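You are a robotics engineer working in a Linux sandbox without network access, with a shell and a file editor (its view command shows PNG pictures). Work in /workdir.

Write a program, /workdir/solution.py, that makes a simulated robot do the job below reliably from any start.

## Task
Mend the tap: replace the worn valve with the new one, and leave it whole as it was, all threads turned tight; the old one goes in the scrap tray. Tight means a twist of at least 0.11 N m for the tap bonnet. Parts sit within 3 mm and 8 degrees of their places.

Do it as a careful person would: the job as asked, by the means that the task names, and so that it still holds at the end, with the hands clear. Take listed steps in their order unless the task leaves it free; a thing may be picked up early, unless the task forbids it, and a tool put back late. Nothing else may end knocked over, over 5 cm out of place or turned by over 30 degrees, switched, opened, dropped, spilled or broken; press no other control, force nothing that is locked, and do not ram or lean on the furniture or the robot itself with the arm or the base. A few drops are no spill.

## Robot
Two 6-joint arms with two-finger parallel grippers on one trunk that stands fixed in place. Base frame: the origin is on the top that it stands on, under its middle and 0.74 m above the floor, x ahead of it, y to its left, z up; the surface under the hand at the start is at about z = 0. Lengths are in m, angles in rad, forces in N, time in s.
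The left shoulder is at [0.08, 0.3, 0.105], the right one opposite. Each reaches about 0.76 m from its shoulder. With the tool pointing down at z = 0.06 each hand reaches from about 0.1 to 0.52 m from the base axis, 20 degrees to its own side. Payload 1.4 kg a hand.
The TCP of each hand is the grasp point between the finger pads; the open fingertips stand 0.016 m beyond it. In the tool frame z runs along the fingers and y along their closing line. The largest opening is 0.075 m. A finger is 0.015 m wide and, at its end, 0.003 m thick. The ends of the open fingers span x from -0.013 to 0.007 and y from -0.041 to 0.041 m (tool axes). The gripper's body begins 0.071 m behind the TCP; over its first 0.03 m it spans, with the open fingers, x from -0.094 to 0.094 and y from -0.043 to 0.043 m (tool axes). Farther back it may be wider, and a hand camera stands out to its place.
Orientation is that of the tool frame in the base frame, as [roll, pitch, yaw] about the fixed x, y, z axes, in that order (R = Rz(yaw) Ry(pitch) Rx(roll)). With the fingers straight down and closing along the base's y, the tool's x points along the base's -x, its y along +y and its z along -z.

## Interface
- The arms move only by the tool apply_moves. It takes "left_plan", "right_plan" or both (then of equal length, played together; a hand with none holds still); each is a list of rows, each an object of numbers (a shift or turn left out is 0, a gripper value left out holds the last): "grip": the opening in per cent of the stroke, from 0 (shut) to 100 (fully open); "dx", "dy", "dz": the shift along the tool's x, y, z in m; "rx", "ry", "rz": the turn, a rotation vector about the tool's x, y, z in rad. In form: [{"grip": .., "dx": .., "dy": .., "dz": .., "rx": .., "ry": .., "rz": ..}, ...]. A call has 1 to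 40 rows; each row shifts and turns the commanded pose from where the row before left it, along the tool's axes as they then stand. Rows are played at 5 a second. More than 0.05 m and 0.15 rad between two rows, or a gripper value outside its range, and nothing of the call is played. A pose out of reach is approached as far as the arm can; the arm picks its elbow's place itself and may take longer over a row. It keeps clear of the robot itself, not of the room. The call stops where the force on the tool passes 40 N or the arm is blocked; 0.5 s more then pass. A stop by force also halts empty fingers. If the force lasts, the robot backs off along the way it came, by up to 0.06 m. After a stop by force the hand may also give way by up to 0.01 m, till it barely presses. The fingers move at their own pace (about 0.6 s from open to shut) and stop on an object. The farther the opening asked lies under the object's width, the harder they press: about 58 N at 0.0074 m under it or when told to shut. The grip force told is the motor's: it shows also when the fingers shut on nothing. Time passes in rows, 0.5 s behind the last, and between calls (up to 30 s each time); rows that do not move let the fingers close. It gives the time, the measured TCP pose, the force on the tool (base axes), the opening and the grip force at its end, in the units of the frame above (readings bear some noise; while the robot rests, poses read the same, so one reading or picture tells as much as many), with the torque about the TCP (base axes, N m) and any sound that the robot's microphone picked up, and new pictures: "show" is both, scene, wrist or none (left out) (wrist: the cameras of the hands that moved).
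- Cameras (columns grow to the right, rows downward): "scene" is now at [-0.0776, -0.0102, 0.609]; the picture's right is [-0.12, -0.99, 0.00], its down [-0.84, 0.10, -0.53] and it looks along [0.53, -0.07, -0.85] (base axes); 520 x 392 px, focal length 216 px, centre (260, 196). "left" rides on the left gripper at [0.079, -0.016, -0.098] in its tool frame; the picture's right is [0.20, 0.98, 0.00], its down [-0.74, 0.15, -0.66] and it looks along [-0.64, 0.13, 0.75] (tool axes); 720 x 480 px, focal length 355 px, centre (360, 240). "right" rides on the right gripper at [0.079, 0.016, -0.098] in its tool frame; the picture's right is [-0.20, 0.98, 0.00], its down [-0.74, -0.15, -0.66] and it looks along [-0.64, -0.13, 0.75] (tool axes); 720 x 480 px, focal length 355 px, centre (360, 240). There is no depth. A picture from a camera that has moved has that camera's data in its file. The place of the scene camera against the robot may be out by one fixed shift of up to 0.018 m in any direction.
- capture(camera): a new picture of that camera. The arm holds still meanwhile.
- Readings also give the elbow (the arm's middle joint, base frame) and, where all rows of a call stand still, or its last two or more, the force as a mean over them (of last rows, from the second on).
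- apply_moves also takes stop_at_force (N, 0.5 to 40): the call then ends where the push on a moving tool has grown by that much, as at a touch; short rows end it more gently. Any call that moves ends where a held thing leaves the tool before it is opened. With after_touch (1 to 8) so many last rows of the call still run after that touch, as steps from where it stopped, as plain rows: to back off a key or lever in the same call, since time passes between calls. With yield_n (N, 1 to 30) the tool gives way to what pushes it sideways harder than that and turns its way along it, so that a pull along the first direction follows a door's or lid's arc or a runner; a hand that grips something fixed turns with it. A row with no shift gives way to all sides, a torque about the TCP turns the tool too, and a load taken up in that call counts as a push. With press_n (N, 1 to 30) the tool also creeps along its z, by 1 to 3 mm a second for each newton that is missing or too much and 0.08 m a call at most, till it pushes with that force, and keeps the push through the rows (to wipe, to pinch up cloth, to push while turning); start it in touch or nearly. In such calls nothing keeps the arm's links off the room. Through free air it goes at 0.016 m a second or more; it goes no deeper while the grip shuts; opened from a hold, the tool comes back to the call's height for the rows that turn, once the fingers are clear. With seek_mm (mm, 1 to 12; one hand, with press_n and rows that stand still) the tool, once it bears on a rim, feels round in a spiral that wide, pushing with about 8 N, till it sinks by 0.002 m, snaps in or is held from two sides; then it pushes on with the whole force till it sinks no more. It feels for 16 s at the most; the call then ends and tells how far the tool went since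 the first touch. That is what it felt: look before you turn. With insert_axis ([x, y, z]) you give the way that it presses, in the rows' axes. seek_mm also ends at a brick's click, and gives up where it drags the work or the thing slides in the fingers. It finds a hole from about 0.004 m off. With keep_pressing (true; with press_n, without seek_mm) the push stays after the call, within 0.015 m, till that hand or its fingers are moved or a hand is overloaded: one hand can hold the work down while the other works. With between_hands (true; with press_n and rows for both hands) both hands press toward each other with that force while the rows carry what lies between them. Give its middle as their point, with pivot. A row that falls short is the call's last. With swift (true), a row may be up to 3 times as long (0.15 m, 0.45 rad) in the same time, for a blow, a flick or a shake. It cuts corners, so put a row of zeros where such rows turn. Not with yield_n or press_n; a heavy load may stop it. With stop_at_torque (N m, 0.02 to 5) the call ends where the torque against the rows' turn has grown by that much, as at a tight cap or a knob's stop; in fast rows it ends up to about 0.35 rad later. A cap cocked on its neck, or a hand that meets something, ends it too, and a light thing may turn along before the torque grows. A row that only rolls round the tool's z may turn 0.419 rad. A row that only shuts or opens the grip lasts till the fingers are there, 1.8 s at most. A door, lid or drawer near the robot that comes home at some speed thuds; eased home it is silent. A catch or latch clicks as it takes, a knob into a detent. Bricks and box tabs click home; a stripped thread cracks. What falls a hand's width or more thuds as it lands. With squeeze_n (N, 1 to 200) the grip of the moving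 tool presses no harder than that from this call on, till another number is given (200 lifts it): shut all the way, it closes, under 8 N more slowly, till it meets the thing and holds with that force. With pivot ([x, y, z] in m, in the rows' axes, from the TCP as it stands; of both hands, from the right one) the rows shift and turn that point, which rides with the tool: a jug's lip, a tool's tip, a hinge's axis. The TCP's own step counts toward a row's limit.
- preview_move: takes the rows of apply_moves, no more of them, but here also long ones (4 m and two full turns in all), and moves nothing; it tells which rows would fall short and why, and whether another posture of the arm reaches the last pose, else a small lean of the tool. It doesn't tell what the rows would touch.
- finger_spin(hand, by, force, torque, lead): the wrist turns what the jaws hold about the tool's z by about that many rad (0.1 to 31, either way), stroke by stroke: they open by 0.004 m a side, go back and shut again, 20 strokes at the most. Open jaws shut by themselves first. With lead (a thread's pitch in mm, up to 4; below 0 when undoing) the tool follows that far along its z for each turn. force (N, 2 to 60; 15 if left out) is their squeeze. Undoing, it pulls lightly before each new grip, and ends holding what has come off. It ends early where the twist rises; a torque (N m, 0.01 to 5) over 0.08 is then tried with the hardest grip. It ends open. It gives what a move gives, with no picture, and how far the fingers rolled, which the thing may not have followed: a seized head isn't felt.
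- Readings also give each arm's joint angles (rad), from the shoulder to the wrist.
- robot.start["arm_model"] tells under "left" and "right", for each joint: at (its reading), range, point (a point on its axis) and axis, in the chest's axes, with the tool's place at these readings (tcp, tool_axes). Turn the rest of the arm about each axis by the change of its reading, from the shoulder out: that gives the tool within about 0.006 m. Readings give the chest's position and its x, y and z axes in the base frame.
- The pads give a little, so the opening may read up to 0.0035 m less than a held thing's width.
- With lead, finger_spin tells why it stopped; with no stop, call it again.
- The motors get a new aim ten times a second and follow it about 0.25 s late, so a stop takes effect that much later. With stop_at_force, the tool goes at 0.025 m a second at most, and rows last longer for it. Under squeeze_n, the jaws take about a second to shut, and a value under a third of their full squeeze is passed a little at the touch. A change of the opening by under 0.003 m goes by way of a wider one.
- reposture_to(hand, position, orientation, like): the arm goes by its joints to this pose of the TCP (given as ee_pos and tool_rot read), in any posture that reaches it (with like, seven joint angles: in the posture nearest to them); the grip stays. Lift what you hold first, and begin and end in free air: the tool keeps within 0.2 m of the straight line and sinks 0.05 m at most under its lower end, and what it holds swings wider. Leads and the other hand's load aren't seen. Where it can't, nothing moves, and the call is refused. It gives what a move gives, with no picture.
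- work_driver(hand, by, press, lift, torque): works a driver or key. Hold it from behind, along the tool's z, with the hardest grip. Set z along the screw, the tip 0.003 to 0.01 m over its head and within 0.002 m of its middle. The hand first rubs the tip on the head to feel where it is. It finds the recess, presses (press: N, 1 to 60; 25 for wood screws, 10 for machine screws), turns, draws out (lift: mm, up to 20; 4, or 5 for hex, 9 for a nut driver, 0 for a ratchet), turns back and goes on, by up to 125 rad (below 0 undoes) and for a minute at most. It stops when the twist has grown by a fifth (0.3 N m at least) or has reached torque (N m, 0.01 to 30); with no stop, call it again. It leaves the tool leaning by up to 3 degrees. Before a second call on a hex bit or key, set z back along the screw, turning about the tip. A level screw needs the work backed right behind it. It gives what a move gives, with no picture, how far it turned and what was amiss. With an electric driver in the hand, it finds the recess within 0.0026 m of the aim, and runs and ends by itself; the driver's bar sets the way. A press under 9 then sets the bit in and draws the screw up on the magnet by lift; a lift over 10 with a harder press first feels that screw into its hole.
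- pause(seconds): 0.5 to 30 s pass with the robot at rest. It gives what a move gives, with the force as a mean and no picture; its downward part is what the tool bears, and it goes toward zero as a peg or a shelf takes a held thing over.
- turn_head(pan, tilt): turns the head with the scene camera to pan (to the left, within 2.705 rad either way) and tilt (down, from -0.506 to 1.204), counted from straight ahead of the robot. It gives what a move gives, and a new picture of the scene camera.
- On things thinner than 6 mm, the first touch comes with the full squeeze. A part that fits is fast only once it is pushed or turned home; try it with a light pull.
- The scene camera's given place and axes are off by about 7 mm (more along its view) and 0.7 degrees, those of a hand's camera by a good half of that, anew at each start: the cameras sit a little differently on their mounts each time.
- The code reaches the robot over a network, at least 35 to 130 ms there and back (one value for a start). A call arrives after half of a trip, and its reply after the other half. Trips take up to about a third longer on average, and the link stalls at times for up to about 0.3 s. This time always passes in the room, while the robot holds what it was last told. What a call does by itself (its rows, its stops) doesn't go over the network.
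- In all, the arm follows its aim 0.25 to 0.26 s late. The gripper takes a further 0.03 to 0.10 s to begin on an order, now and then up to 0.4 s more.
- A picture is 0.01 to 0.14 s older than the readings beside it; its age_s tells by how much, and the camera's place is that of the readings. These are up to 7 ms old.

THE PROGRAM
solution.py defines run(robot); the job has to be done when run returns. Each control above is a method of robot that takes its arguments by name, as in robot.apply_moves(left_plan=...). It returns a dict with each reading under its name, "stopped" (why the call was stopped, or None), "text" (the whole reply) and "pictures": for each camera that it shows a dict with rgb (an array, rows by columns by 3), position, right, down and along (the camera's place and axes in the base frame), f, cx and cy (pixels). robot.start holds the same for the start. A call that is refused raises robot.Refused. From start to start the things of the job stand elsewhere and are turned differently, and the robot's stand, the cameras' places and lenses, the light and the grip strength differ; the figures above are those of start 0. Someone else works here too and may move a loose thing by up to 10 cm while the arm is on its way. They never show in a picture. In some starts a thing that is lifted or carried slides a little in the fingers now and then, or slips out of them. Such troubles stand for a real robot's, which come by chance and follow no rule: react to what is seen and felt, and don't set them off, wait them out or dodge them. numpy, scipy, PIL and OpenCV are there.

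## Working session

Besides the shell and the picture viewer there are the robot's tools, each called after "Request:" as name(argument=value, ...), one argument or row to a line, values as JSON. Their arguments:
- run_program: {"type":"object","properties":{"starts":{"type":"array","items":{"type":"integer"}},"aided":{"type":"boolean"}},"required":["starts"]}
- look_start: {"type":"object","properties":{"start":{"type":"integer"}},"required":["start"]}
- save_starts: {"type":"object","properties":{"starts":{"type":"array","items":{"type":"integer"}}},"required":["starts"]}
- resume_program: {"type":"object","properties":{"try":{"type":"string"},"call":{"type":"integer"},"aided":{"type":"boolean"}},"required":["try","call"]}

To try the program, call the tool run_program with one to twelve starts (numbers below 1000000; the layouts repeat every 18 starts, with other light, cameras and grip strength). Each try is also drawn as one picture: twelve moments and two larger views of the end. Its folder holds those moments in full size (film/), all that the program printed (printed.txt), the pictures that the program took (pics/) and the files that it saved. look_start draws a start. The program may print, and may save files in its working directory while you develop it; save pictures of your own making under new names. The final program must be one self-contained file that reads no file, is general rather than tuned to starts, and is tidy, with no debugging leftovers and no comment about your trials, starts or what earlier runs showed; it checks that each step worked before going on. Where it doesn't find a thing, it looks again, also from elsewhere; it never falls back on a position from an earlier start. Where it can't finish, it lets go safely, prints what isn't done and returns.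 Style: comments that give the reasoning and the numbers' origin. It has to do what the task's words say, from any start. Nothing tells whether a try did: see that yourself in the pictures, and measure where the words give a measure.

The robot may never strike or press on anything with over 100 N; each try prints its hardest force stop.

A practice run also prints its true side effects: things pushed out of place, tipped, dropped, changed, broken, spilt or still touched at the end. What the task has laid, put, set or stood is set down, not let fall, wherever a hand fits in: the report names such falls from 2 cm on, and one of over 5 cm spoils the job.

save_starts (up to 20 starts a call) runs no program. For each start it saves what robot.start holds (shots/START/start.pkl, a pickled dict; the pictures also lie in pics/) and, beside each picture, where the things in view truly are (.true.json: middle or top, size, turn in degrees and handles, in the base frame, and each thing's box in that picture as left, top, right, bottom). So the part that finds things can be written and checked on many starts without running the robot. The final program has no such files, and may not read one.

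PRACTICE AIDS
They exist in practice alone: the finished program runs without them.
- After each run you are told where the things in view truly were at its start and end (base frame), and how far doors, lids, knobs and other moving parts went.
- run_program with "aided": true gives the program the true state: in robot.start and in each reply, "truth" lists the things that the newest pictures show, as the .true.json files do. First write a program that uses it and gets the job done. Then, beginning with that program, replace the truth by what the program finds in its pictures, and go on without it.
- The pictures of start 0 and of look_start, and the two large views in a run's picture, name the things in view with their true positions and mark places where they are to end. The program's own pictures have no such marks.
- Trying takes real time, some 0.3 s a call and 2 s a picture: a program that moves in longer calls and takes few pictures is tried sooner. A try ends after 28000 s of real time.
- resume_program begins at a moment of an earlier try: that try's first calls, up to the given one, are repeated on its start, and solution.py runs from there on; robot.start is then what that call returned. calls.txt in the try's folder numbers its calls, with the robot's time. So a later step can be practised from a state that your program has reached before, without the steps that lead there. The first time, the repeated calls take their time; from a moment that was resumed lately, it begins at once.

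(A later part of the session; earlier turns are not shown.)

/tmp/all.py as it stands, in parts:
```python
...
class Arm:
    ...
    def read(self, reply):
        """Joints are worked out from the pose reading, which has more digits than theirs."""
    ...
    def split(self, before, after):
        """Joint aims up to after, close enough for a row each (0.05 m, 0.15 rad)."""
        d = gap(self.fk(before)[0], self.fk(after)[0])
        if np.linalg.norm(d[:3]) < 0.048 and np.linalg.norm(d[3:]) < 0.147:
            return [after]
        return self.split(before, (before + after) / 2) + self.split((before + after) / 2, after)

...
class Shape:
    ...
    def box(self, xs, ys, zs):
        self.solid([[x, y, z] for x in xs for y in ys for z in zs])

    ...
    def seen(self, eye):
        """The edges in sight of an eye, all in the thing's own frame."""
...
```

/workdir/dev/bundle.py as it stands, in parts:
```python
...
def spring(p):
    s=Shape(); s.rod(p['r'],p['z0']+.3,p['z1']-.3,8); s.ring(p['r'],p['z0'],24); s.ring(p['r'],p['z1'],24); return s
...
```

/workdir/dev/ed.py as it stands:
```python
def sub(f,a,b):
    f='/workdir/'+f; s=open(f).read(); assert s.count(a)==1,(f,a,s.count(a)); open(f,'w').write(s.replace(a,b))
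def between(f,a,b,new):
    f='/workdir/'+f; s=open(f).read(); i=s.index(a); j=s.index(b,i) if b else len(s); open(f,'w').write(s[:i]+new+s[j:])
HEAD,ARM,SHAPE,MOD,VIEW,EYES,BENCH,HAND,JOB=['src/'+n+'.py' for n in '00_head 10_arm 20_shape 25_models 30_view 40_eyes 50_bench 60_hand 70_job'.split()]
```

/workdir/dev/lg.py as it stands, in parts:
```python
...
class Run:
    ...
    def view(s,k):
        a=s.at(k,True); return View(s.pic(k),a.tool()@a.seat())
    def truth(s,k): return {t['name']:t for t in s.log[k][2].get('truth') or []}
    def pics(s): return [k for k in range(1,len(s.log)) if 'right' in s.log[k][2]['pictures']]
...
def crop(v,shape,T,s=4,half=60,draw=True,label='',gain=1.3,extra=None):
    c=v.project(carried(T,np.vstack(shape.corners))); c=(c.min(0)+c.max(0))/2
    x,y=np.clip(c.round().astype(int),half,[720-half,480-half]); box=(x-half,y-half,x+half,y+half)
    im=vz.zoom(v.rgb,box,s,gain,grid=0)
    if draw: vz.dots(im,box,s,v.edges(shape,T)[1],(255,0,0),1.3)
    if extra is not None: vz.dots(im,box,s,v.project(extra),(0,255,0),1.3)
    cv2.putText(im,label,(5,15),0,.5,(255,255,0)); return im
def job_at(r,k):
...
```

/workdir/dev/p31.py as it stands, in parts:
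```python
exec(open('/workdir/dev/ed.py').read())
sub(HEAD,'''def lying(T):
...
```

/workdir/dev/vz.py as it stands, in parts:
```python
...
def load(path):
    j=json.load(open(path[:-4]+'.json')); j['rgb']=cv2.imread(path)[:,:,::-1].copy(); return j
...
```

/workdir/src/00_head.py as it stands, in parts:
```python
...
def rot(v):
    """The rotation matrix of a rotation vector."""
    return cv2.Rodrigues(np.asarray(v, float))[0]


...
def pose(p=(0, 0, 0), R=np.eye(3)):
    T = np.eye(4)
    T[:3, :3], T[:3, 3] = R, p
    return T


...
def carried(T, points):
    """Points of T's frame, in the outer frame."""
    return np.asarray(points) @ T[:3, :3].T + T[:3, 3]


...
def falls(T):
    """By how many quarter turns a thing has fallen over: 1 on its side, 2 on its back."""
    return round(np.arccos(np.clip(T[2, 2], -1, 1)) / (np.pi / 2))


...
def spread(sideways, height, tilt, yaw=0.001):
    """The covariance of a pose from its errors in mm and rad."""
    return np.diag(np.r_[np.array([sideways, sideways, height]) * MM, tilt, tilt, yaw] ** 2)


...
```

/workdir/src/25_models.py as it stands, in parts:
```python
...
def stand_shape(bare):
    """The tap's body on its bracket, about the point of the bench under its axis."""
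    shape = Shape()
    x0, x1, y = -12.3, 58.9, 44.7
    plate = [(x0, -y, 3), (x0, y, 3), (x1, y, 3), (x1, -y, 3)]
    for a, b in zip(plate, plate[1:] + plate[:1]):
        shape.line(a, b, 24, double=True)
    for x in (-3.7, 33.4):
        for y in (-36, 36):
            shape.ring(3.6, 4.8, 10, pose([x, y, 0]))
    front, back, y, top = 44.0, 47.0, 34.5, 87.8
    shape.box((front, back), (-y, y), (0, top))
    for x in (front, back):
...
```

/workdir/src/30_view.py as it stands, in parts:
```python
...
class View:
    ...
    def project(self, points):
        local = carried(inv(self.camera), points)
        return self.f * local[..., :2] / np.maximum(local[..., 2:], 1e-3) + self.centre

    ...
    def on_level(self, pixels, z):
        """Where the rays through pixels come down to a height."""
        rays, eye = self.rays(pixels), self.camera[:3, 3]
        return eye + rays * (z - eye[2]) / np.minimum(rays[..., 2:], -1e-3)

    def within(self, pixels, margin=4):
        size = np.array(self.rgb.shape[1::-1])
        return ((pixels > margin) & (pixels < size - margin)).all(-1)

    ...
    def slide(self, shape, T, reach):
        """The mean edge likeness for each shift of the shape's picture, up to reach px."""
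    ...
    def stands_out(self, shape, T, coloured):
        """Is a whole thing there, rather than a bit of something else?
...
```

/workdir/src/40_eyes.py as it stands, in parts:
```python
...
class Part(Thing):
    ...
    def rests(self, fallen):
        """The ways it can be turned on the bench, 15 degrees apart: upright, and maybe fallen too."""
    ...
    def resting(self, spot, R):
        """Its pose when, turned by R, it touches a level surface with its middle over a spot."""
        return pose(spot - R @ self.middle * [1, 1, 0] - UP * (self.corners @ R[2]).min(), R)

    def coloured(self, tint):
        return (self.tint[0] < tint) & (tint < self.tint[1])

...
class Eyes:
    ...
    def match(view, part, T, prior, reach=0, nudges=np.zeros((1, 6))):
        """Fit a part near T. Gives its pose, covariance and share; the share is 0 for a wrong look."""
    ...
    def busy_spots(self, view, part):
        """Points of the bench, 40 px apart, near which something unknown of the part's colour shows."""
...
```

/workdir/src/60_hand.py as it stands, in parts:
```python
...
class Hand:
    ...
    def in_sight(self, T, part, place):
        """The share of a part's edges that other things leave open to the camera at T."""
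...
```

Request:
run_program(
  starts=[2,4,9,13],
  aided=true,
)

```text
start 2: the program ran to its end; ended at 921 s after 430 calls; force stops 0; side effects: none; picture: runs/031_start2/film.png
truly, at the start (base frame, m): new valve middle [0.163, -0.059, 0.024], turned -69.0 degrees; tap bonnet middle [0.146, -0.16, 0.104], turned -90.0 degrees; tap lever middle [0.133, -0.16, 0.12], turned -90.0 degrees; tap scrap top [0.235, -0.293, 0.004], turned -76.0 degrees; cover plate middle [0.386, 0.36, 0.015], turned -90.0 degrees; pulley frame middle [0.276, 0.36, 0.038], turned -90.0 degrees; pulley leaflet middle [0.565, 0.36, 0.133], turned -90.0 degrees; cable guard middle [0.336, 0.16, 0.02], turned -90.0 degrees; scrap tray middle [0.235, -0.293, 0.013], turned -76.0 degrees; tap leaflet middle [0.497, -0.109, 0.133], turned -80.0 degrees; pulley wheel middle [0.246, 0.16, 0.01], turned -90.0 degrees; rubber bumper middle [0.161, 0.325, 0.009], turned -90.0 degrees; star knob middle [0.161, 0.255, 0.009], turned -90.0 degrees; short spacer middle [0.156, 0.185, 0.005], turned -90.0 degrees; yellow mailer left lid wing middle [0.264, -0.533, 0.002], turned to 0.0 degrees (shut 90.0, open 0.0); brass bush middle [0.156, 0.12, 0.014], turned -90.0 degrees
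truly, at the end (base frame, m): new valve middle [0.146, -0.161, 0.097], turned -81.0 degrees; valve spring middle [0.289, -0.163, 0.007], turned 2.0 degrees; tap lever middle [0.306, -0.072, 0.009], turned 19.0 degrees; worn valve middle [0.235, -0.298, 0.028], turned -140.0 degrees; tap scrap top [0.235, -0.293, 0.004], turned -76.0 degrees; cover plate middle [0.386, 0.36, 0.015], turned -90.0 degrees; pulley frame middle [0.276, 0.36, 0.038], turned -90.0 degrees; pulley leaflet middle [0.565, 0.36, 0.133], turned -90.0 degrees; cable guard middle [0.336, 0.16, 0.02], turned -90.0 degrees; pulley wheel middle [0.246, 0.16, 0.01], turned -90.0 degrees; brass bush middle [0.156, 0.12, 0.014], turned -90.0 degrees; rubber bumper middle [0.161, 0.325, 0.009], turned -90.0 degrees; star knob middle [0.161, 0.255, 0.009], turned -90.0 degrees; long spacer middle [0.161, 0.395, 0.02], turned -90.0 degrees; short spacer middle [0.156, 0.185, 0.005], turned -90.0 degrees; pulley wheel middle [0.246, 0.56, 0.01], turned -90.0 degrees
truly, parts that move: yellow mailer left lid wing turns from 90 (shut) to 0 (open) degrees: 0 at the start, 0 to 0 on the way, 0 at the end; yellow mailer left inner wall turns from 90 (shut) to 0 (open) degrees: 0 at the start, 0 to 0 on the way, 0 at the end; yellow mailer left wall top turns from 90 (shut) to 0 (open) degrees: 0 at the start, 0 to 0 on the way, 0 at the end; yellow mailer left back ear turns from 90 (shut) to 0 (open) degrees: 0 at the start, 0 to 0 on the way, 0 at the end
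Trying again, since the lever has left the fingers.
Trying again, since the spring has left the fingers.
Trying again, since the spring was not where it had been.
Trying again, since the spring is out of reach.
Trying again, since the spring is out of reach.
Trying again, since the spring is out of reach.
Trying again, since the spring was not where it had been.
Trying again, since the spring was not where it had been.
Trying again, since the spring is out of reach.
Trying again, since the spring is out of reach.
Trying again, since the spring was not where it had been.
Trying again, since the spring has left the fingers.
Trying again, since a move ended early: stopped in row 1 (right hand): the held thing left the tool; the commanded pose is now the measured one.
Stopped, since the spring was not where it had been. Not done: install the spring, install the bonnet, install the lever

start 4: the program ran to its end; ended at 559 s after 371 calls; force stops 0; side effects: none; picture: runs/031_start4/film.png
truly, at the start (base frame, m): new valve middle [0.329, 0.025, 0.024], turned 118.0 degrees; tap bonnet middle [0.196, -0.16, 0.104], turned -90.0 degrees; tap lever middle [0.183, -0.16, 0.12], turned -90.0 degrees; tap scrap top [0.297, -0.262, 0.004], turned 146.0 degrees; cover plate middle [0.436, 0.36, 0.015], turned -90.0 degrees; pulley frame middle [0.326, 0.36, 0.038], turned -90.0 degrees; scrap tray middle [0.297, -0.262, 0.013], turned 146.0 degrees; cable guard middle [0.386, 0.16, 0.02], turned -90.0 degrees; pulley wheel middle [0.296, 0.16, 0.01], turned -90.0 degrees; rubber bumper middle [0.211, 0.325, 0.009], turned -90.0 degrees; star knob middle [0.211, 0.255, 0.009], turned -90.0 degrees; pulley leaflet middle [0.615, 0.36, 0.133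], turned -90.0 degrees; tap leaflet middle [0.557, -0.125, 0.133], turned -110.0 degrees; short spacer middle [0.206, 0.185, 0.005], turned -90.0 degrees; brass bush middle [0.206, 0.12, 0.014], turned -90.0 degrees; pulley wheel middle [0.296, 0.56, 0.01], turned -90.0 degrees
truly, at the end (base frame, m): tap bonnet middle [0.196, -0.16, 0.104], turned 67.0 degrees; tap lever middle [0.183, -0.16, 0.12], turned -91.0 degrees; worn valve middle [0.306, -0.272, 0.015], turned 153.0 degrees; tap scrap top [0.297, -0.262, 0.004], turned 146.0 degrees; cover plate middle [0.436, 0.36, 0.015], turned -90.0 degrees; pulley frame middle [0.326, 0.36, 0.038], turned -90.0 degrees; cable guard middle [0.386, 0.16, 0.02], turned -90.0 degrees; pulley wheel middle [0.296, 0.16, 0.01], turned -90.0 degrees; rubber bumper middle [0.211, 0.325, 0.009], turned -90.0 degrees; star knob middle [0.211, 0.255, 0.009], turned -90.0 degrees; pulley leaflet middle [0.615, 0.36, 0.133], turned -90.0 degrees; long spacer middle [0.211, 0.395, 0.02], turned -90.0 degrees; short spacer middle [0.206, 0.185, 0.005], turned -90.0 degrees; scrap tray middle [0.297, -0.262, 0.013], turned 146.0 degrees; brass bush middle [0.206, 0.12, 0.014], turned -90.0 degrees; pulley wheel middle [0.296, 0.56, 0.01], turned -90.0 degrees
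truly, parts that move: yellow mailer left lid wing turns from 90 (shut) to 0 (open) degrees: 0 at the start, 0 to 0 on the way, 0 at the end; yellow mailer left inner wall turns from 90 (shut) to 0 (open) degrees: 0 at the start, 0 to 0 on the way, 0 at the end
Trying again, since the lever has left the fingers.
Trying again, since the worn valve has left the fingers.
The tap is mended.

start 9: the program ran to its end; ended at 654 s after 438 calls; force stops 0; side effects: none; picture: runs/031_start9/film.png
truly, at the start (base frame, m): new valve middle [0.176, -0.127, 0.024], turned -11.0 degrees; tap bonnet middle [0.246, -0.16, 0.104], turned -90.0 degrees; tap lever middle [0.233, -0.16, 0.12], turned -90.0 degrees; tap scrap top [0.276, -0.302, 0.004], turned 131.0 degrees; pulley frame middle [0.376, 0.36, 0.038], turned -90.0 degrees; cover plate middle [0.486, 0.36, 0.015], turned -90.0 degrees; cable guard middle [0.436, 0.16, 0.02], turned -90.0 degrees; scrap tray middle [0.276, -0.302, 0.013], turned 131.0 degrees; rubber bumper middle [0.261, 0.325, 0.009], turned -90.0 degrees; star knob middle [0.261, 0.255, 0.009], turned -90.0 degrees; pulley wheel middle [0.346, 0.16, 0.01], turned -90.0 degrees; long spacer middle [0.261, 0.395, 0.02], turned -90.0 degrees; short spacer middle [0.256, 0.185, 0.005], turned -90.0 degrees; brass bush middle [0.256, 0.12, 0.014], turned -90.0 degrees; tap leaflet middle [0.596, -0.121, 0.133], turned -70.0 degrees; pulley leaflet middle [0.665, 0.36, 0.133], turned -90.0 degrees
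truly, at the end (base frame, m): tap bonnet middle [0.246, -0.16, 0.104], turned 65.0 degrees; tap lever middle [0.233, -0.16, 0.12], turned -90.0 degrees; worn valve middle [0.281, -0.303, 0.028], turned -126.0 degrees; tap scrap top [0.276, -0.302, 0.004], turned 131.0 degrees; pulley frame middle [0.376, 0.36, 0.038], turned -90.0 degrees; cover plate middle [0.486, 0.36, 0.015], turned -90.0 degrees; cable guard middle [0.436, 0.16, 0.02], turned -90.0 degrees; rubber bumper middle [0.261, 0.325, 0.009], turned -90.0 degrees; star knob middle [0.261, 0.255, 0.009], turned -90.0 degrees; pulley wheel middle [0.346, 0.16, 0.01], turned -90.0 degrees; long spacer middle [0.261, 0.395, 0.02], turned -90.0 degrees; short spacer middle [0.256, 0.185, 0.005], turned -90.0 degrees; brass bush middle [0.256, 0.12, 0.014], turned -90.0 degrees; scrap tray middle [0.276, -0.302, 0.013], turned 131.0 degrees; pulley leaflet middle [0.665, 0.36, 0.133], turned -90.0 degrees; pulley wheel middle [0.346, 0.56, 0.01], turned -90.0 degrees
truly, parts that move: yellow mailer left inner wall turns from 90 (shut) to 0 (open) degrees: 0 at the start, 0 to 0 on the way, 0 at the end; yellow mailer left wall top turns from 90 (shut) to 0 (open) degrees: 0 at the start, 0 to 0 on the way, 0 at the end
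Trying again, since the lever has left the fingers.
Trying again, since the spring has left the fingers.
Trying again, since the lever was not where it had been.
Trying again, since the lever is held awkwardly.
The tap is mended.

start 13: the program ran to its end; ended at 574 s after 392 calls; force stops 0; side effects: none; picture: runs/031_start13/film.png
truly, at the start (base frame, m): new valve middle [0.223, -0.051, 0.024], turned -83.0 degrees; tap bonnet middle [0.246, -0.16, 0.104], turned -90.0 degrees; tap lever middle [0.233, -0.16, 0.12], turned -90.0 degrees; tap scrap top [0.336, -0.28, 0.004], turned -81.0 degrees; pulley frame middle [0.376, 0.36, 0.038], turned -90.0 degrees; scrap tray middle [0.336, -0.28, 0.013], turned -81.0 degrees; cover plate middle [0.486, 0.36, 0.015], turned -90.0 degrees; cable guard middle [0.436, 0.16, 0.02], turned -90.0 degrees; rubber bumper middle [0.261, 0.325, 0.009], turned -90.0 degrees; star knob middle [0.261, 0.255, 0.009], turned -90.0 degrees; pulley wheel middle [0.346, 0.16, 0.01], turned -90.0 degrees; long spacer middle [0.261, 0.395, 0.02], turned -90.0 degrees; short spacer middle [0.256, 0.185, 0.005], turned -90.0 degrees; tap leaflet middle [0.583, -0.143, 0.133], turned -92.0 degrees; brass bush middle [0.256, 0.12, 0.014], turned -90.0 degrees; yellow mailer left lid wing middle [0.364, -0.533, 0.002], turned to 0.0 degrees (shut 90.0, open 0.0)
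truly, at the end (base frame, m): tap bonnet middle [0.246, -0.16, 0.104], turned 61.0 degrees; tap lever middle [0.276, -0.228, 0.009], turned -75.0 degrees; worn valve middle [0.343, -0.279, 0.028], turned -22.0 degrees; tap scrap top [0.336, -0.28, 0.004], turned -81.0 degrees; pulley frame middle [0.376, 0.36, 0.038], turned -90.0 degrees; cover plate middle [0.486, 0.36, 0.015], turned -90.0 degrees; cable guard middle [0.436, 0.16, 0.02], turned -90.0 degrees; rubber bumper middle [0.261, 0.325, 0.009], turned -90.0 degrees; star knob middle [0.261, 0.255, 0.009], turned -90.0 degrees; pulley wheel middle [0.346, 0.16, 0.01], turned -90.0 degrees; long spacer middle [0.261, 0.395, 0.02], turned -90.0 degrees; short spacer middle [0.256, 0.185, 0.005], turned -90.0 degrees; brass bush middle [0.256, 0.12, 0.014], turned -90.0 degrees; scrap tray middle [0.336, -0.28, 0.013], turned -81.0 degrees; yellow mailer left inner wall middle [0.191, -0.453, 0.002], turned to 0.0 degrees (shut 90.0, open 0.0); pulley leaflet middle [0.665, 0.36, 0.133], turned -90.0 degrees
truly, parts that move: yellow mailer left lid wing turns from 90 (shut) to 0 (open) degrees: 0 at the start, 0 to 0 on the way, 0 at the end; yellow mailer left inner wall turns from 90 (shut) to 0 (open) degrees: 0 at the start, 0 to 0 on the way, 0 at the end; yellow mailer left wall top turns from 90 (shut) to 0 (open) degrees: 0 at the start, 0 to 0 on the way, 0 at the end
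Trying again, since the lever has left the fingers.
Trying again, since the worn valve has left the fingers.
Trying again, since the lever is out of reach.
Trying again, since the lever is out of reach.
Trying again, since the lever is out of reach.
Trying again, since the lever is out of reach.
Trying again, since the lever is out of reach.
Trying again, since the lever is out of reach.
Trying again, since the lever is out of reach.
Trying again, since the lever is out of reach.
Trying again, since the lever is out of reach.
Trying again, since the lever is out of reach.
Trying again, since the lever is out of reach.
Stopped, since the lever is out of reach. Not done: install the lever
```

```bash
cd /workdir; cat > dev/top.sh <<'E'
#!/bin/bash
cd /workdir
for d in "$@"; do echo "== $d"; grep -E "DROPPED|NO TOPPLE|TROUBLE|PUT.* [12] \[|PUT.*askew (0\.[4-9]|[123])|LEANING|find .* (0\.[1-9]|1\.)|Traceback|cpu" runs/$d/log.txt | grep -v "find scrap" | sed 's/array//g; s/  */ /g' | cut -c1-130; done
E
chmod +x dev/top.sh; dev/top.sh 031_start2 031_start4 031_start9; dev/top.sh 031_start13 | head -14
```

```text
== 031_start2
[6] find new valve 0.73 (([162.3, -60.5, 0.3]), 0, ([-0. , -0.1, 10. ]))
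[30] DROPPED lever [ 249.2 -101.6 82.7] 1.22
[33] TROUBLE the lever has left the fingers
[46] find lever 0.85 (([ 246.7, -128.4, 16. ]), 2, ([ -0. , 0.2, -10. ]))
[113] DROPPED spring [ 308.7 -210.6 50. ] 0.74
[116] TROUBLE the spring has left the fingers
[127] find spring 0.52 (([ 292.5, -160.7, -0.7]), 0, ([ 0., 0., 10.]))
[137] find spring 0.67 (([ 288. , -162.9, -0.9]), 0, ([-0., -0., 10.]))
[197] find spring 0.48 (([ 282.7, -174.1, -1. ]), 0, ([-0., 0., 10.]))
[203] find spring 0.50 (([ 289.5, -170.6, -0.8]), 0, ([-0., 0., 10.]))
[205] find spring 0.55 (([ 290.4, -170.6, -0.9]), 0, ([-0., -0., 10.]))
[213] find spring 0.85 (([ 134.4, -128.6, 6.5]), 1, ([10. , -0.1, -0. ]))
[213] TROUBLE the spring was not where it had been
[220] find spring 0.55 (([ 284.3, -162.6, -0.9]), 0, ([-0., -0., 10.]))
[228] find spring 0.57 (([ 289.7, -162. , -1. ]), 0, ([-0. , -0.1, 10. ]))
[230] find spring 0.59 (([ 290.8, -167.8, -0.8]), 0, ([ 0., 0., 10.]))
[234] find spring 0.85 (([ 133.3, -122.2, 6.4]), 1, ([10. , -0.1, 0.3]))
[234] find spring 0.00 (([ 133.3, -122.2, 6.4]), 1, ([10. , -0.1, 0.3]))
[234] find spring 0.00 (([ 133.3, -122.2, 6.4]), 1, ([10. , -0.1, 0.3]))
[234] find spring 0.00 (([ 133.3, -122.2, 6.4]), 1, ([10. , -0.1, 0.3]))
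[234] find spring 0.00 (([ 133.3, -122.2, 6.4]), 1, ([10. , -0.1, 0.3]))
[234] find spring 0.00 (([ 133.3, -122.2, 6.4]), 1, ([10. , -0.1, 0.3]))
[234] find spring 0.00 (([ 133.3, -122.2, 6.4]), 1, ([10. , -0.1, 0.3]))
[234] find spring 0.00 (([ 133.3, -122.2, 6.4]), 1, ([10. , -0.1, 0.3]))
[234] TROUBLE the spring is out of reach
[249] find spring 0.55 (([ 289.6, -171.2, -0.7]), 0, ([ 0., -0., 10.]))
[255] find spring 0.85 (([ 155.2, -122.2, 6.3]), 1, ([-10. , 0.1, -0.3]))
[255] find spring 0.00 (([ 155.2, -122.2, 6.3]), 1, ([-10. , 0.1, -0.3]))
[255] find spring 0.00 (([ 155.2, -122.2, 6.3]), 1, ([-10. , 0.1, -0.3]))
[255] find spring 0.00 (([ 155.2, -122.2, 6.3]), 1, ([-10. , 0.1, -0.3]))
[255] find spring 0.00 (([ 155.2, -122.2, 6.3]), 1, ([-10. , 0.1, -0.3]))
[255] find spring 0.00 (([ 155.2, -122.2, 6.3]), 1, ([-10. , 0.1, -0.3]))
[255] find spring 0.00 (([ 155.2, -122.2, 6.3]), 1, ([-10. , 0.1, -0.3]))
[255] find spring 0.00 (([ 155.2, -122.2, 6.3]), 1, ([-10. , 0.1, -0.3]))
[255] TROUBLE the spring is out of reach
[260] find spring 0.46 (([ 282.4, -172.3, -0.8]), 0, ([-0., 0., 10.]))
[262] find spring 0.49 (([ 284.9, -163. , -0.8]), 0, ([-0., -0., 10.]))
[270] find spring 0.60 (([ 288.9, -162.8, -0.8]), 0, ([-0., 0., 10.]))
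[270] TROUBLE the spring is out of reach
[281] find spring 0.48 (([ 141.5, -198.8, -0.9]), 0, ([-0., 0., 10.]))
[285] find spring 0.51 (([ 284.5, -173.5, -0.9]), 0, ([ 0., 0., 10.]))
[287] find spring 0.61 (([ 290.2, -168.6, -0.9]), 0, ([ 0., 0., 10.]))
[287] TROUBLE the spring was not where it had been
[298] find spring 0.52 (([ 141. , -197.8, -1. ]), 0, ([-0., -0., 10.]))
[302] find spring 0.52 (([ 284.3, -163.3, -0.8]), 0, ([-0., -0., 10.]))
[304] find spring 0.55 (([ 290.5, -167.4, -0.7]), 0, ([ 0., -0., 10.]))
[314] find spring 0.85 (([ 134.2, -122.5, 6.4]), 1, ([10. , -0.1, 0.5]))
[314] find spring 0.00 (([ 134.2, -122.5, 6.4]), 1, ([10. , -0.1, 0.5]))
[314] find spring 0.00 (([ 134.2, -122.5, 6.4]), 1, ([10. , -0.1, 0.5]))
[314] find spring 0.00 (([ 134.2, -122.5, 6.4]), 1, ([10. , -0.1, 0.5]))
[314] find spring 0.00 (([ 134.2, -122.5, 6.4]), 1, ([10. , -0.1, 0.5]))
[314] find spring 0.00 (([ 134.2, -122.5, 6.4]), 1, ([10. , -0.1, 0.5]))
[314] find spring 0.00 (([ 134.2, -122.5, 6.4]), 1, ([10. , -0.1, 0.5]))
[314] TROUBLE the spring was not where it had been
[321] find spring 0.48 (([ 284.6, -163.9, -0.9]), 0, ([-0., 0., 10.]))
[331] find spring 0.59 (([ 289.8, -161.3, -0.9]), 0, ([-0., 0., 10.]))
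[335] find spring 0.83 (([ 133.2, -122.4, 6.3]), 1, ([10. , -0. , 0.4]))
[335] find spring 0.00 (([ 133.2, -122.4, 6.3]), 1, ([10. , -0. , 0.4]))
[335] find spring 0.00 (([ 133.2, -122.4, 6.3]), 1, ([10. , -0. , 0.4]))
[335] find spring 0.00 (([ 133.2, -122.4, 6.3]), 1, ([10. , -0. , 0.4]))
[335] find spring 0.00 (([ 133.2, -122.4, 6.3]), 1, ([10. , -0. , 0.4]))
[335] find spring 0.00 (([ 133.2, -122.4, 6.3]), 1, ([10. , -0. , 0.4]))
[335] find spring 0.00 (([ 133.2, -122.4, 6.3]), 1, ([10. , -0. , 0.4]))
[335] find spring 0.00 (([ 133.2, -122.4, 6.3]), 1, ([10. , -0. , 0.4]))
[335] TROUBLE the spring is out of reach
[340] find spring 0.47 (([ 140.8, -198.7, -0.9]), 0, ([ 0., 0., 10.]))
[342] find spring 0.51 (([ 283.3, -163.4, -0.9]), 0, ([ 0., 0., 10.]))
[350] find spring 0.66 (([ 289. , -168.5, -0.9]), 0, ([-0., 0., 10.]))
[350] TROUBLE the spring is out of reach
[359] find spring 0.46 (([ 140.7, -197.6, -0.9]), 0, ([ 0., -0., 10.]))
[363] find spring 0.46 (([ 284.3, -163.6, -0.9]), 0, ([-0., -0., 10.]))
[365] find spring 0.60 (([ 285.8, -168.5, -0.8]), 0, ([ 0., 0., 10.]))
[367] find spring 0.63 (([ 289.9, -170.5, -1. ]), 0, ([-0., 0., 10.]))
[367] TROUBLE the spring was not where it had been
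[374] find spring 0.00 (([ 290.3, -167.3, -0.4]), 0, ([ 0. , 0.1, 10. ]))
[380] TROUBLE the spring has left the fingers
[381] TROUBLE a move ended early: stopped in row 1 (right hand): the held thing left the tool; the commanded pose is now the measu
[392] find spring 0.54 (([ 284.9, -160.5, -0.9]), 0, ([-0., 0., 10.]))
[402] find spring 0.61 (([ 287.3, -157.5, -0.9]), 0, ([-0., -0., 10.]))
[410] find spring 0.51 (([ 284.1, -159.3, -0.7]), 0, ([ 0., 0., 10.]))
[420] find spring 0.58 (([ 290. , -166.8, -0.9]), 0, ([-0., -0., 10.]))
[428] find spring 0.83 (([ 155.6, -122.3, 6.4]), 1, ([-10. , 0.2, -0.4]))
[428] find spring 0.00 (([ 155.6, -122.3, 6.4]), 1, ([-10. , 0.2, -0.4]))
[428] find spring 0.00 (([ 155.6, -122.3, 6.4]), 1, ([-10. , 0.2, -0.4]))
[428] find spring 0.00 (([ 155.6, -122.3, 6.4]), 1, ([-10. , 0.2, -0.4]))
[428] find spring 0.00 (([ 155.6, -122.3, 6.4]), 1, ([-10. , 0.2, -0.4]))
[428] find spring 0.00 (([ 155.6, -122.3, 6.4]), 1, ([-10. , 0.2, -0.4]))
[428] find spring 0.00 (([ 155.6, -122.3, 6.4]), 1, ([-10. , 0.2, -0.4]))
[428] TROUBLE the spring was not where it had been
[430] cpu 339 pics 150
== 031_start4
[12] find new valve 0.69 (([328.8, 21.1, -0.3]), 0, ([ 0., -0., 10.]))
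[30] DROPPED lever [159.5 -81.2 50. ] 1.12
[33] TROUBLE the lever has left the fingers
[44] find lever 0.91 (([196. , -61. , -0.6]), 0, ([-0., 0., 10.]))
[135] DROPPED worn valve [260. -40. 50.9] 0.74
[138] TROUBLE the worn valve has left the fingers
[149] find worn valve 0.86 (([282.4, -50.1, 9.2]), 1, ([-8.8, -4.8, 0.3]))
[159] LEANING worn valve askew 1.34 lean 0.20 roll -0.39
[162] PUT worn valve 1 [ 301.5 -268.5 4. ] askew 1.34 lean 0.23 roll 0.93
[174] find worn valve 1.00 (([ 309.3, -272. , 4. ]), 0, ([ 0., 0., 10.]))
[371] cpu 43 pics 66
== 031_start9
[8] find new valve 0.70 (([ 173.3, -118.5, 0.2]), 0, ([ 0. , -0.1, 10. ]))
[31] DROPPED lever [338.4 -89.7 84.3] 1.30
[34] TROUBLE the lever has left the fingers
[49] find lever 0.49 (([ 306.2, -107.3, 16. ]), 2, ([-1.9, -0.7, -9.8]))
[51] find lever 0.55 (([ 304.2, -108.6, 16.5]), 2, ([ 0.4, 0.1, -10. ]))
[53] find lever 0.00 (([ 304.2, -108.6, 16.5]), 2, ([ 0.4, 0.1, -10. ]))
[55] find lever 0.00 (([ 304.2, -108.6, 16.5]), 2, ([ 0.4, 0.1, -10. ]))
[57] find lever 0.00 (([ 304.2, -108.6, 16.5]), 2, ([ 0.4, 0.1, -10. ]))
[59] find lever 0.00 (([ 304.2, -108.6, 16.5]), 2, ([ 0.4, 0.1, -10. ]))
[61] find lever 0.00 (([ 304.2, -108.6, 16.5]), 2, ([ 0.4, 0.1, -10. ]))
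[63] find lever 0.00 (([ 304.2, -108.6, 16.5]), 2, ([ 0.4, 0.1, -10. ]))
[119] find bonnet 0.00 (([251.7, -39.7, 1.4]), 0, ([ 0. , -0.1, 10. ]))
[135] DROPPED spring [ 388.3 -120.9 50. ] 0.73
[138] TROUBLE the spring has left the fingers
[149] find spring 0.48 (([ 385.4, -113. , -0.9]), 0, ([-0., 0., 10.]))
[151] find spring 0.61 (([ 386. , -112.5, -1. ]), 0, ([-0., 0., 10.]))
[213] find spring 0.00 (([ 387.9, -111.6, -1.1]), 0, ([-0. , 0.1, 10. ]))
[245] find bonnet 0.00 (([251.4, -40.6, 1.6]), 0, ([ 0. , -0.1, 10. ]))
[247] find bonnet 0.00 (([251.9, -40.6, 1.6]), 0, ([ 0.1, -0.1, 10. ]))
[249] find bonnet 0.00 (([251.6, -40.4, 1.4]), 0, ([ 0., -0., 10.]))
[346] find lever 0.65 (([ 304.4, -107.3, -0. ]), 0, ([-0., -0., 10.]))
[346] TROUBLE the lever was not where it had been
[370] LEANING lever askew 0.51 lean 0.49 roll -0.63
[372] TROUBLE the lever is held awkwardly
[373] PUT lever 0 [240. 30. 0.] askew 0.51 lean 0.51 roll -1.85
[390] find lever 0.78 (([236.7, 36.5, -0.6]), 0, ([-0. , 0.1, 10. ]))
[438] cpu 84 pics 80
== 031_start13
[10] find new valve 0.82 (([225.4, -55. , 0.1]), 0, ([ 0., 0., 10.]))
[30] DROPPED lever [ 229.3 -260.1 92.2] 1.14
[33] TROUBLE the lever has left the fingers
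[44] find lever 0.83 (([ 266.3, -234.7, 16.5]), 2, ([ 0.1, 0.3, -10. ]))
[141] DROPPED worn valve [ 180. -100. 50.] 0.80
[144] TROUBLE the worn valve has left the fingers
[155] find worn valve 0.90 (([198. , -89. , 9.9]), 1, ([-9.3, -3.6, 0.4]))
[167] LEANING worn valve askew 0.94 lean 0.60 roll -0.72
[170] PUT worn valve 0 [ 341.7 -285.7 4. ] askew 0.95 lean 0.84 roll 1.31
[357] find lever 0.81 (([ 266.9, -234.3, 16.3]), 2, ([ -0. , 0.2, -10. ]))
[357] TROUBLE the lever is out of reach
[360] find lever 0.85 (([ 267. , -233.8, 16.3]), 2, ([ 0.1, 0.2, -10. ]))
[360] TROUBLE the lever is out of reach
```

```bash
cd /workdir; cat > /tmp/t2.py <<'E'
exec(open('/workdir/dev/lg.py').read())
r=Run('031_start2'); ims=[]
print(r.truth(137).get('valve spring'))
for k in (127,129,131,133,135,137,197,203,205,213,215,220,222,224,226,228,230,232,234,372,374,376):
    if k not in r.pics(): continue
    j,v=job_at(r,k)
    T=pose([.289,-.163,0])
    if not v.within(v.project(T[:3,3]),10): continue
    ims.append(crop(v,j.spring.shape,T,3,32,False,str(k),1.6))
for k in (213,220,222,228,234):
    j,v=job_at(r,k); T=j.spring.resting(np.array([.1444,-.1225,0]),rot([0,np.pi/2,0]))
    if v.within(v.project(T[:3,3]),10): ims.append(crop(v,j.spring.shape,T,3,32,True,str(k),1.6))
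while len(ims)%8: ims.append(ims[0]*0)
cv2.imwrite('/workdir/pics/a.png',np.vstack([np.hstack(ims[i:i+8]) for i in range(0,len(ims),8)])[...,::-1])
E
python3 /tmp/t2.py
```

```text
{'name': 'valve spring', 'centre': [0.29, -0.167, 0.007], 'size': [0.014, 0.013, 0.022], 'yaw': -9.0, 'tilt': 90, 'foot_top_z': [-0.003, 0.016]}
```

View /workdir/pics/a.png

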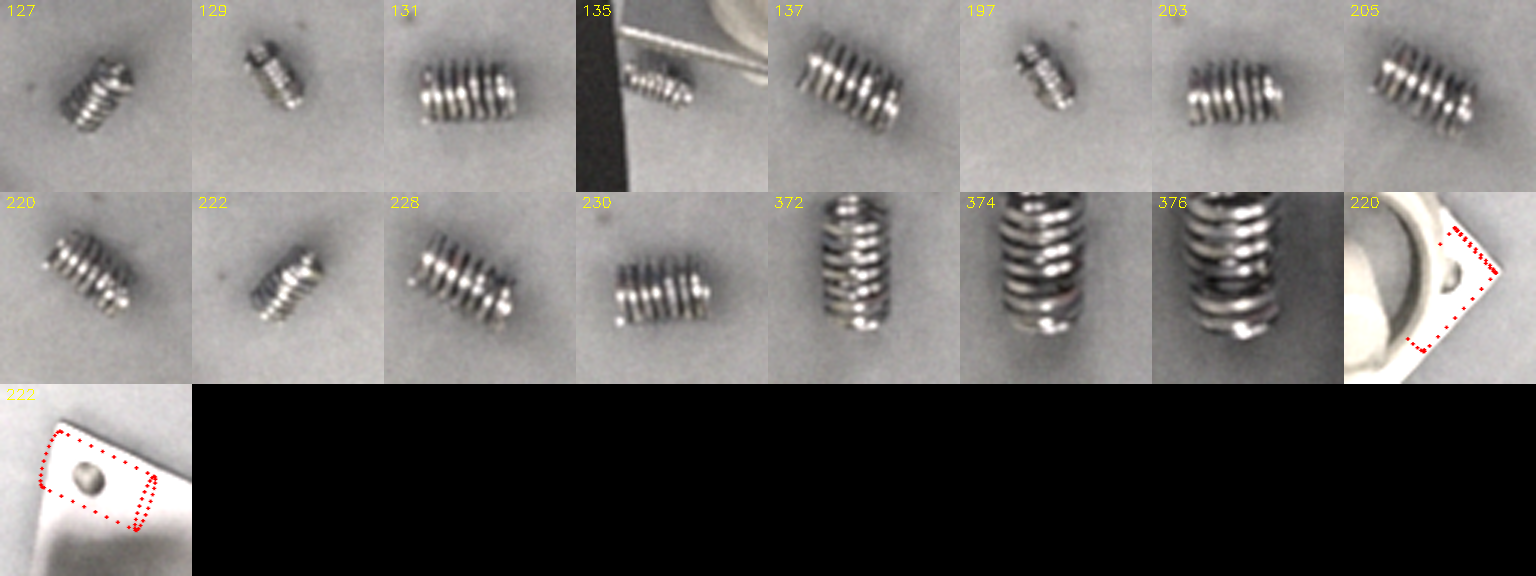

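```bash
cd /workdir; cat > dev/searches.py <<'E'
exec(open('/workdir/dev/lg.py').read())
import re
NAMES={'spring':'valve spring','lever':'tap lever','bonnet':'tap bonnet','new valve':'new valve','worn valve':'worn valve'}
out=[]
for d in sorted(glob.glob('/workdir/runs/0[23]*')):
    if not os.path.exists(d+'/log.txt'): continue
    calls=[(int(m[1]),m[2]) for m in re.finditer(r'^\[(\d+)\] search ([a-z ]+) t=',open(d+'/log.txt').read(),re.M) if m[2] in NAMES]
    if not calls: continue
    r=Run(os.path.basename(d))
    for k0,name in calls:
        ks=[];k=k0+1
        while k<len(r.log) and 'search' in r.log[k][3]['stack'] and (k-1 not in [c for c,_ in calls] or k==k0+1):
            if 'right' in r.log[k][2]['pictures']: ks.append(k)
            k+=1
        t=[r.truth(k).get(NAMES[name]) for k in ks]; t=[x for x in t if x]
        out.append((os.path.basename(d),name,ks,t[-1] if t else None))
        print(os.path.basename(d),name,ks[:1],len(ks),t and (t[-1]['centre'],t[-1].get('tilt')))
pickle.dump(out,open('/workdir/dev/searches.pkl','wb'))
E
python3 dev/searches.py | awk '{print}' | column -c 200 | cut -c1-200; nproc
```

```text
2bash: column: command not found
```

```bash
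cd /workdir; python3 dev/searches.py | sed 's/_start/_/; s/[][(),]//g' | paste - - - | cut -c1-220
```

```text
021_34 worn valve 136 10 0.213 -0.024 0.011 89	021_34 new valve 221 10 0.316 -0.085 0.009 101	021_34 new valve 273 10 0.316 -0.085 0.009 101
021_34 new valve 319 10 0.359 -0.11 0.011 89	021_34 bonnet 472 10 0.248 -0.271 0.019 90	021_34 bonnet 520 10 0.24 -0.051 0.018 90
021_34 bonnet 573 1 0.246 -0.061 0.021 0	021_35 worn valve 132 1 0.35 -0.3 0.024 0	021_35 new valve 187 10 0.289 -0.106 0.011 89
021_36 worn valve 134 1 0.164 -0.156 0.028 0	021_36 new valve 164 3 0.357 -0.202 0.024 0	021_36 bonnet 252 10 0.254 -0.262 0.021 0
021_36 bonnet 278 1 0.207 -0.238 0.021 0	021_37 spring 106 1 0.359 -0.171 0.011 0	021_37 worn valve 132 10 0.244 -0.321 0.015 89
021_37 new valve 176 10 0.248 -0.104 0.011 89	021_37 new valve 223 10 0.225 -0.085 0.011 89	021_37 new valve 267 10 0.209 -0.1 0.011 89
021_37 new valve 315 10 0.235 -0.087 0.011 89	021_37 new valve 359 10 0.234 -0.097 0.009 101	021_37 new valve 386 10 0.234 -0.097 0.009 101
021_37 new valve 433 10 0.347 -0.299 0.011 89	022_37 spring 113 1 0.359 -0.173 0.011 0	022_37 worn valve 137 10 0.206 -0.312 0.015 89
022_37 worn valve 161 10 0.206 -0.312 0.015 89	022_37 worn valve 186 10 0.206 -0.312 0.015 89	022_37 worn valve 213 10 0.206 -0.312 0.015 89
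022_37 worn valve 239 10 0.206 -0.312 0.015 89	022_37 worn valve 266 10 0.206 -0.312 0.015 89	022_38 spring 119 1 0.193 -0.076 0.011 0
022_38 worn valve 143 1 0.222 -0.283 0.028 0	022_38 new valve 174 3 0.161 -0.061 0.024 0	022_39 spring 118 1 0.347 -0.214 0.011 0
022_39 worn valve 142 10 0.193 -0.083 0.011 89	022_40 worn valve 132 1 0.277 -0.247 0.028 0	022_40 new valve 161 6 0.353 0.054 0.011 89
022_40 new valve 177 10 0.353 0.054 0.011 89	023_37 spring 109 9 0.457 -0.01 0.007 90	023_37 worn valve 149 1 0.246 -0.341 0.015 89
023_37 new valve 177 1 0.228 -0.046 0.024 0	023_37 spring 214 10 0.457 -0.01 0.007 90	023_37 spring 241 7 0.457 -0.01 0.007 90
023_37 spring 260 10 0.457 -0.01 0.007 90	023_37 spring 285 10 0.457 -0.01 0.007 90	023_39 spring 116 1 0.35 -0.208 0.011 0
023_39 worn valve 143 10 0.27 -0.09 0.011 89	023_39 worn valve 171 10 0.27 -0.09 0.011 89	023_39 worn valve 200 10 0.27 -0.09 0.011 89
023_39 worn valve 229 10 0.27 -0.09 0.011 89	023_39 worn valve 250 10 0.27 -0.09 0.011 89	023_39 worn valve 271 10 0.27 -0.09 0.011 89
023_39 worn valve 292 10 0.27 -0.09 0.011 89	023_41 worn valve 132 1 0.191 -0.091 0.028 0	023_41 new valve 158 10 0.218 -0.288 0.011 89
023_42 worn valve 136 10 0.288 -0.079 0.011 89	024_37 spring 108 1 0.25 -0.103 0.011 0	024_37 worn valve 132 1 0.244 -0.329 0.015 89
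024_37 new valve 160 10 0.193 -0.061 0.009 101	024_39 spring 117 1 0.353 -0.214 0.011 0	024_39 worn valve 142 10 0.316 -0.065 0.011 89
024_39 worn valve 162 10 0.316 -0.065 0.011 89	024_39 worn valve 183 10 0.316 -0.065 0.011 89	024_39 worn valve 204 10 0.316 -0.065 0.011 89
024_39 worn valve 225 10 0.316 -0.065 0.011 89	024_39 worn valve 246 10 0.316 -0.065 0.011 89	024_39 worn valve 267 10 0.316 -0.065 0.011 89
024_41 worn valve 140 1 0.194 -0.092 0.028 0	024_41 new valve 166 10 0.228 -0.266 0.011 89	024_41 bonnet 306 10 0.288 -0.254 0.019 90
024_42 worn valve 131 10 0.208 -0.124 0.011 89	024_42 worn valve 155 10 0.208 -0.124 0.011 89	024_42 worn valve 180 10 0.208 -0.124 0.011 89
024_42 worn valve 205 10 0.208 -0.124 0.011 89	024_42 worn valve 230 10 0.208 -0.124 0.011 89	024_42 worn valve 255 10 0.208 -0.124 0.011 89
024_42 worn valve 280 10 0.208 -0.124 0.011 89	025_47 spring 173 2 	025_50 spring 176 1 
025_51 bonnet 197 2 	025_58 spring 182 1 	026_1212 bonnet 209 2 
031_13 lever 44 1 0.276 -0.228 0.009 180	031_13 worn valve 155 1 0.173 -0.096 0.011 89	031_13 lever 357 1 0.276 -0.228 0.009 180
031_13 lever 360 1 0.276 -0.228 0.009 180	031_13 lever 363 1 0.276 -0.228 0.009 180	031_13 lever 366 1 0.276 -0.228 0.009 180
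031_13 lever 369 1 0.276 -0.228 0.009 180	031_13 lever 372 1 0.276 -0.228 0.009 180	031_13 lever 375 1 0.276 -0.228 0.009 180
031_13 lever 378 1 0.276 -0.228 0.009 180	031_13 lever 381 1 0.276 -0.228 0.009 180	031_13 lever 384 1 0.276 -0.228 0.009 180
031_13 lever 387 1 0.276 -0.228 0.009 180	031_13 lever 390 1 0.276 -0.228 0.009 180	031_2 lever 44 2 0.244 -0.116 0.009 180
031_2 spring 127 6 0.29 -0.167 0.007 90	031_2 spring 195 10 0.29 -0.167 0.007 90	031_2 spring 216 10 0.29 -0.167 0.007 90
031_2 spring 237 10 0.29 -0.167 0.007 90	031_2 spring 258 7 0.29 -0.167 0.007 90	031_2 spring 279 5 0.29 -0.167 0.007 90
031_2 spring 296 10 0.29 -0.167 0.007 90	031_2 spring 317 10 0.29 -0.167 0.007 90	031_2 spring 338 7 0.29 -0.167 0.007 90
031_2 spring 357 6 0.29 -0.167 0.007 90	031_2 spring 392 6 0.289 -0.163 0.007 90	031_2 spring 410 10 0.289 -0.163 0.007 90
031_4 lever 44 1 0.191 -0.069 0.009 0	031_4 worn valve 149 1 0.26 -0.057 0.011 89	031_9 lever 45 10 0.32 -0.115 0.009 14
031_9 spring 149 2 0.389 -0.119 0.011 0		
```

```bash
cd /workdir; cat > dev/p32.py <<'E'
exec(open('/workdir/dev/ed.py').read())
sub(MOD,'''    plate = [(x0, -y, 3)''','''    shape.box((x0, x1), (-y, y), (0, 3))
    plate = [(x0, -y, 3)''')
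E
python3 dev/p32.py
cat > dev/cand2.py <<'E'
import os; os.environ['OMP_NUM_THREADS']=os.environ['OPENBLAS_NUM_THREADS']='1'
exec(open('/workdir/dev/lg.py').read())
cv2.setNumThreads(1)
S=pickle.load(open('/workdir/dev/searches.pkl','rb')); seen={}; 
for s in S:
    if s[3] is None: continue
    key=(s[0],s[1],tuple(np.round(s[3]['centre'],2)))
    if key not in seen or len(s[2])>len(seen[key][2]): seen[key]=s
S=[s for s in seen.values() if len(s[2])>1 or s[1] in('spring','lever')]
def views_of(s):
    r=Run(s[0]); vs=[]
    for k in s[2]:
        j,v=job_at(r,k); v.screens.pop(s[1],None); vs.append(v)
    part={t.name:t for t in j.eyes.parts}[s[1]]
    return j,part,vs
def cands(e,view,part):
    guesses=[]
    for spot in e.busy_spots(view, part):
        for R in part.rests(True):
            T = part.resting(spot * [1, 1, 0], R)
            middle, score = carried(T, part.middle), view.slide(part.shape, T, 24)
            shift = np.array(np.unravel_index(score.argmax(), score.shape))[::-1] - 24
            moved = view.on_level(view.project(middle) + shift, middle[2])
            guesses.append((score.max(), pose(moved - middle) @ T))
    guesses.sort(key=lambda guess: -guess[0]); out=[]; kept=[]
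    for sc,T in guesses:
        if len(kept)>=24: break
        if any(np.linalg.norm((T-U)[:3,3])<.003 and np.abs(T-U)[:3,:3].max()<.1 for U in kept): continue
        if view.in_sight(part.shape,T)<=.7: continue
        kept.append(T)
        U,cov,share=e.match(view, part, T, spread(4, 1.2, 0.13 if falls(T) else 0.01, 0.15))
        out.append((sc,U,cov,share,share>.35 and view.stands_out(part.shape,U,part.coloured(view.tint))))
    return out
def work(s):
    t=time.process_time(); j,part,vs=views_of(s); c=[cands(j.eyes,v,part) for v in vs]
    return s,c,time.process_time()-t
if __name__=='__main__':
    import multiprocessing as mp
    with mp.Pool(2) as p: res=p.map(work,S,1)
    pickle.dump(res,open('/workdir/dev/cand2.pkl','wb')); print(len(res),[round(r[2]) for r in res])
E
timeout 570 python3 dev/cand2.py
```

```text
(no output)
```

```bash
cd /workdir; ls -la dev/cand2.* ; grep -n "shape.box((x0" src/25_models.py; ps aux | grep -c "[c]and2"; head -c 300 solution.py | head -3; grep -c "_topple" solution.py
```

```text
-rw-r--r-- 1 agent agent 1970 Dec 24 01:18 dev/cand2.py
26:    shape.box((x0, x1), (-y, y), (0, 3))
0
"""Mend the dispenser tap: swap its worn valve for the new one.

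The right arm pulls the lever off, undoes the bonnet, lifts out the spring and
3
```

```bash
cd /workdir; mkdir -p dev/c2; python3 - <<'E'
s=open('dev/cand2.py').read()
i=s.index('def work(s):')
s=s[:i]+'''def fname(s): return '/workdir/dev/c2/%s_%s_%d.pkl'%(s[0],s[1].replace(' ','_'),s[2][0])
def work(s):
    if os.path.exists(fname(s)): return
    t=time.process_time(); j,part,vs=views_of(s); c=[cands(j.eyes,v,part) for v in vs]
    pickle.dump((s,c),open(fname(s),'wb')); print(s[0],s[1],len(vs),round(time.process_time()-t),flush=True)
if __name__=='__main__':
    k=int(sys.argv[1]); print(len(S),flush=True)
    for s in S[::-1][k::2]: work(s)
'''
open('dev/cand2.py','w').write(s)
E
(python3 dev/cand2.py 0 > /tmp/c0.txt 2>&1 &) ; (python3 dev/cand2.py 1 > /tmp/c1.txt 2>&1 &); sleep 240; cat /tmp/c0.txt /tmp/c1.txt
```

```text
42
031_start9 spring 2 7
031_start4 lever 1 5
031_start2 spring 10 38
031_start13 lever 1 4
024_start41 bonnet 10 59
024_start39 worn valve 10 20
024_start37 new valve 10 59
023_start42 worn valve 10 22
023_start39 worn valve 10 18
42
031_start9 lever 10 14
031_start2 spring 10 39
031_start2 lever 2 5
024_start42 worn valve 10 20
024_start41 new valve 10 56
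024_start39 spring 1 3
024_start37 spring 1 4
023_start41 new valve 10 54
023_start39 spring 1 4
```

```bash
cd /workdir; cat > dev/score2.py <<'E'
import os; os.environ['OMP_NUM_THREADS']=os.environ['OPENBLAS_NUM_THREADS']='1'
exec(open('/workdir/dev/cand2.py').read().split("if __name__")[0])
def weigh(e,views,part,T,cov):
    sh=[]
    for v in views:
        if v.in_sight(part.shape,T)>.7 and np.linalg.norm(T[:3,3]-v.camera[:3,3])<.45:
            U,c,share=e.match(v,part,T,cov+spread(1,.5,.02,.03),3); sh.append(share)
        else: sh.append(np.nan)
    return sh
def go(f):
    g=f.replace('/c2/','/c3/')
    if os.path.exists(g): return
    s,c=pickle.load(open(f,'rb')); j,part,vs=views_of(s); out=[]
    for i,cs in enumerate(c):
        kept=[]
        for rank,(sc,T,cov,share,ok) in sorted(enumerate(cs),key=lambda x:-x[1][3]):
            if ok and share>.4 and not any(np.linalg.norm(carried(T,part.middle)-carried(U,part.middle))<.004 and np.abs(T-U)[:3,:3].max()<.2 for U in kept) and len(kept)<5:
                kept.append(T); out.append((i,rank,sc,T,share,weigh(j.eyes,vs,part,T,cov)))
    pickle.dump((s,out,part.middle),open(g,'wb'))
for f in sorted(glob.glob('/workdir/dev/c2/*.pkl'))[::-1][int(sys.argv[1])::2]: go(f)
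E
mkdir -p dev/c3; while pgrep -f cand2.py >/dev/null; do sleep 5; done; ls dev/c2 | wc -l; (timeout 300 python3 dev/score2.py 0 &  timeout 300 python3 dev/score2.py 1; wait); ls dev/c3 | wc -l
```

```text
42
42
```

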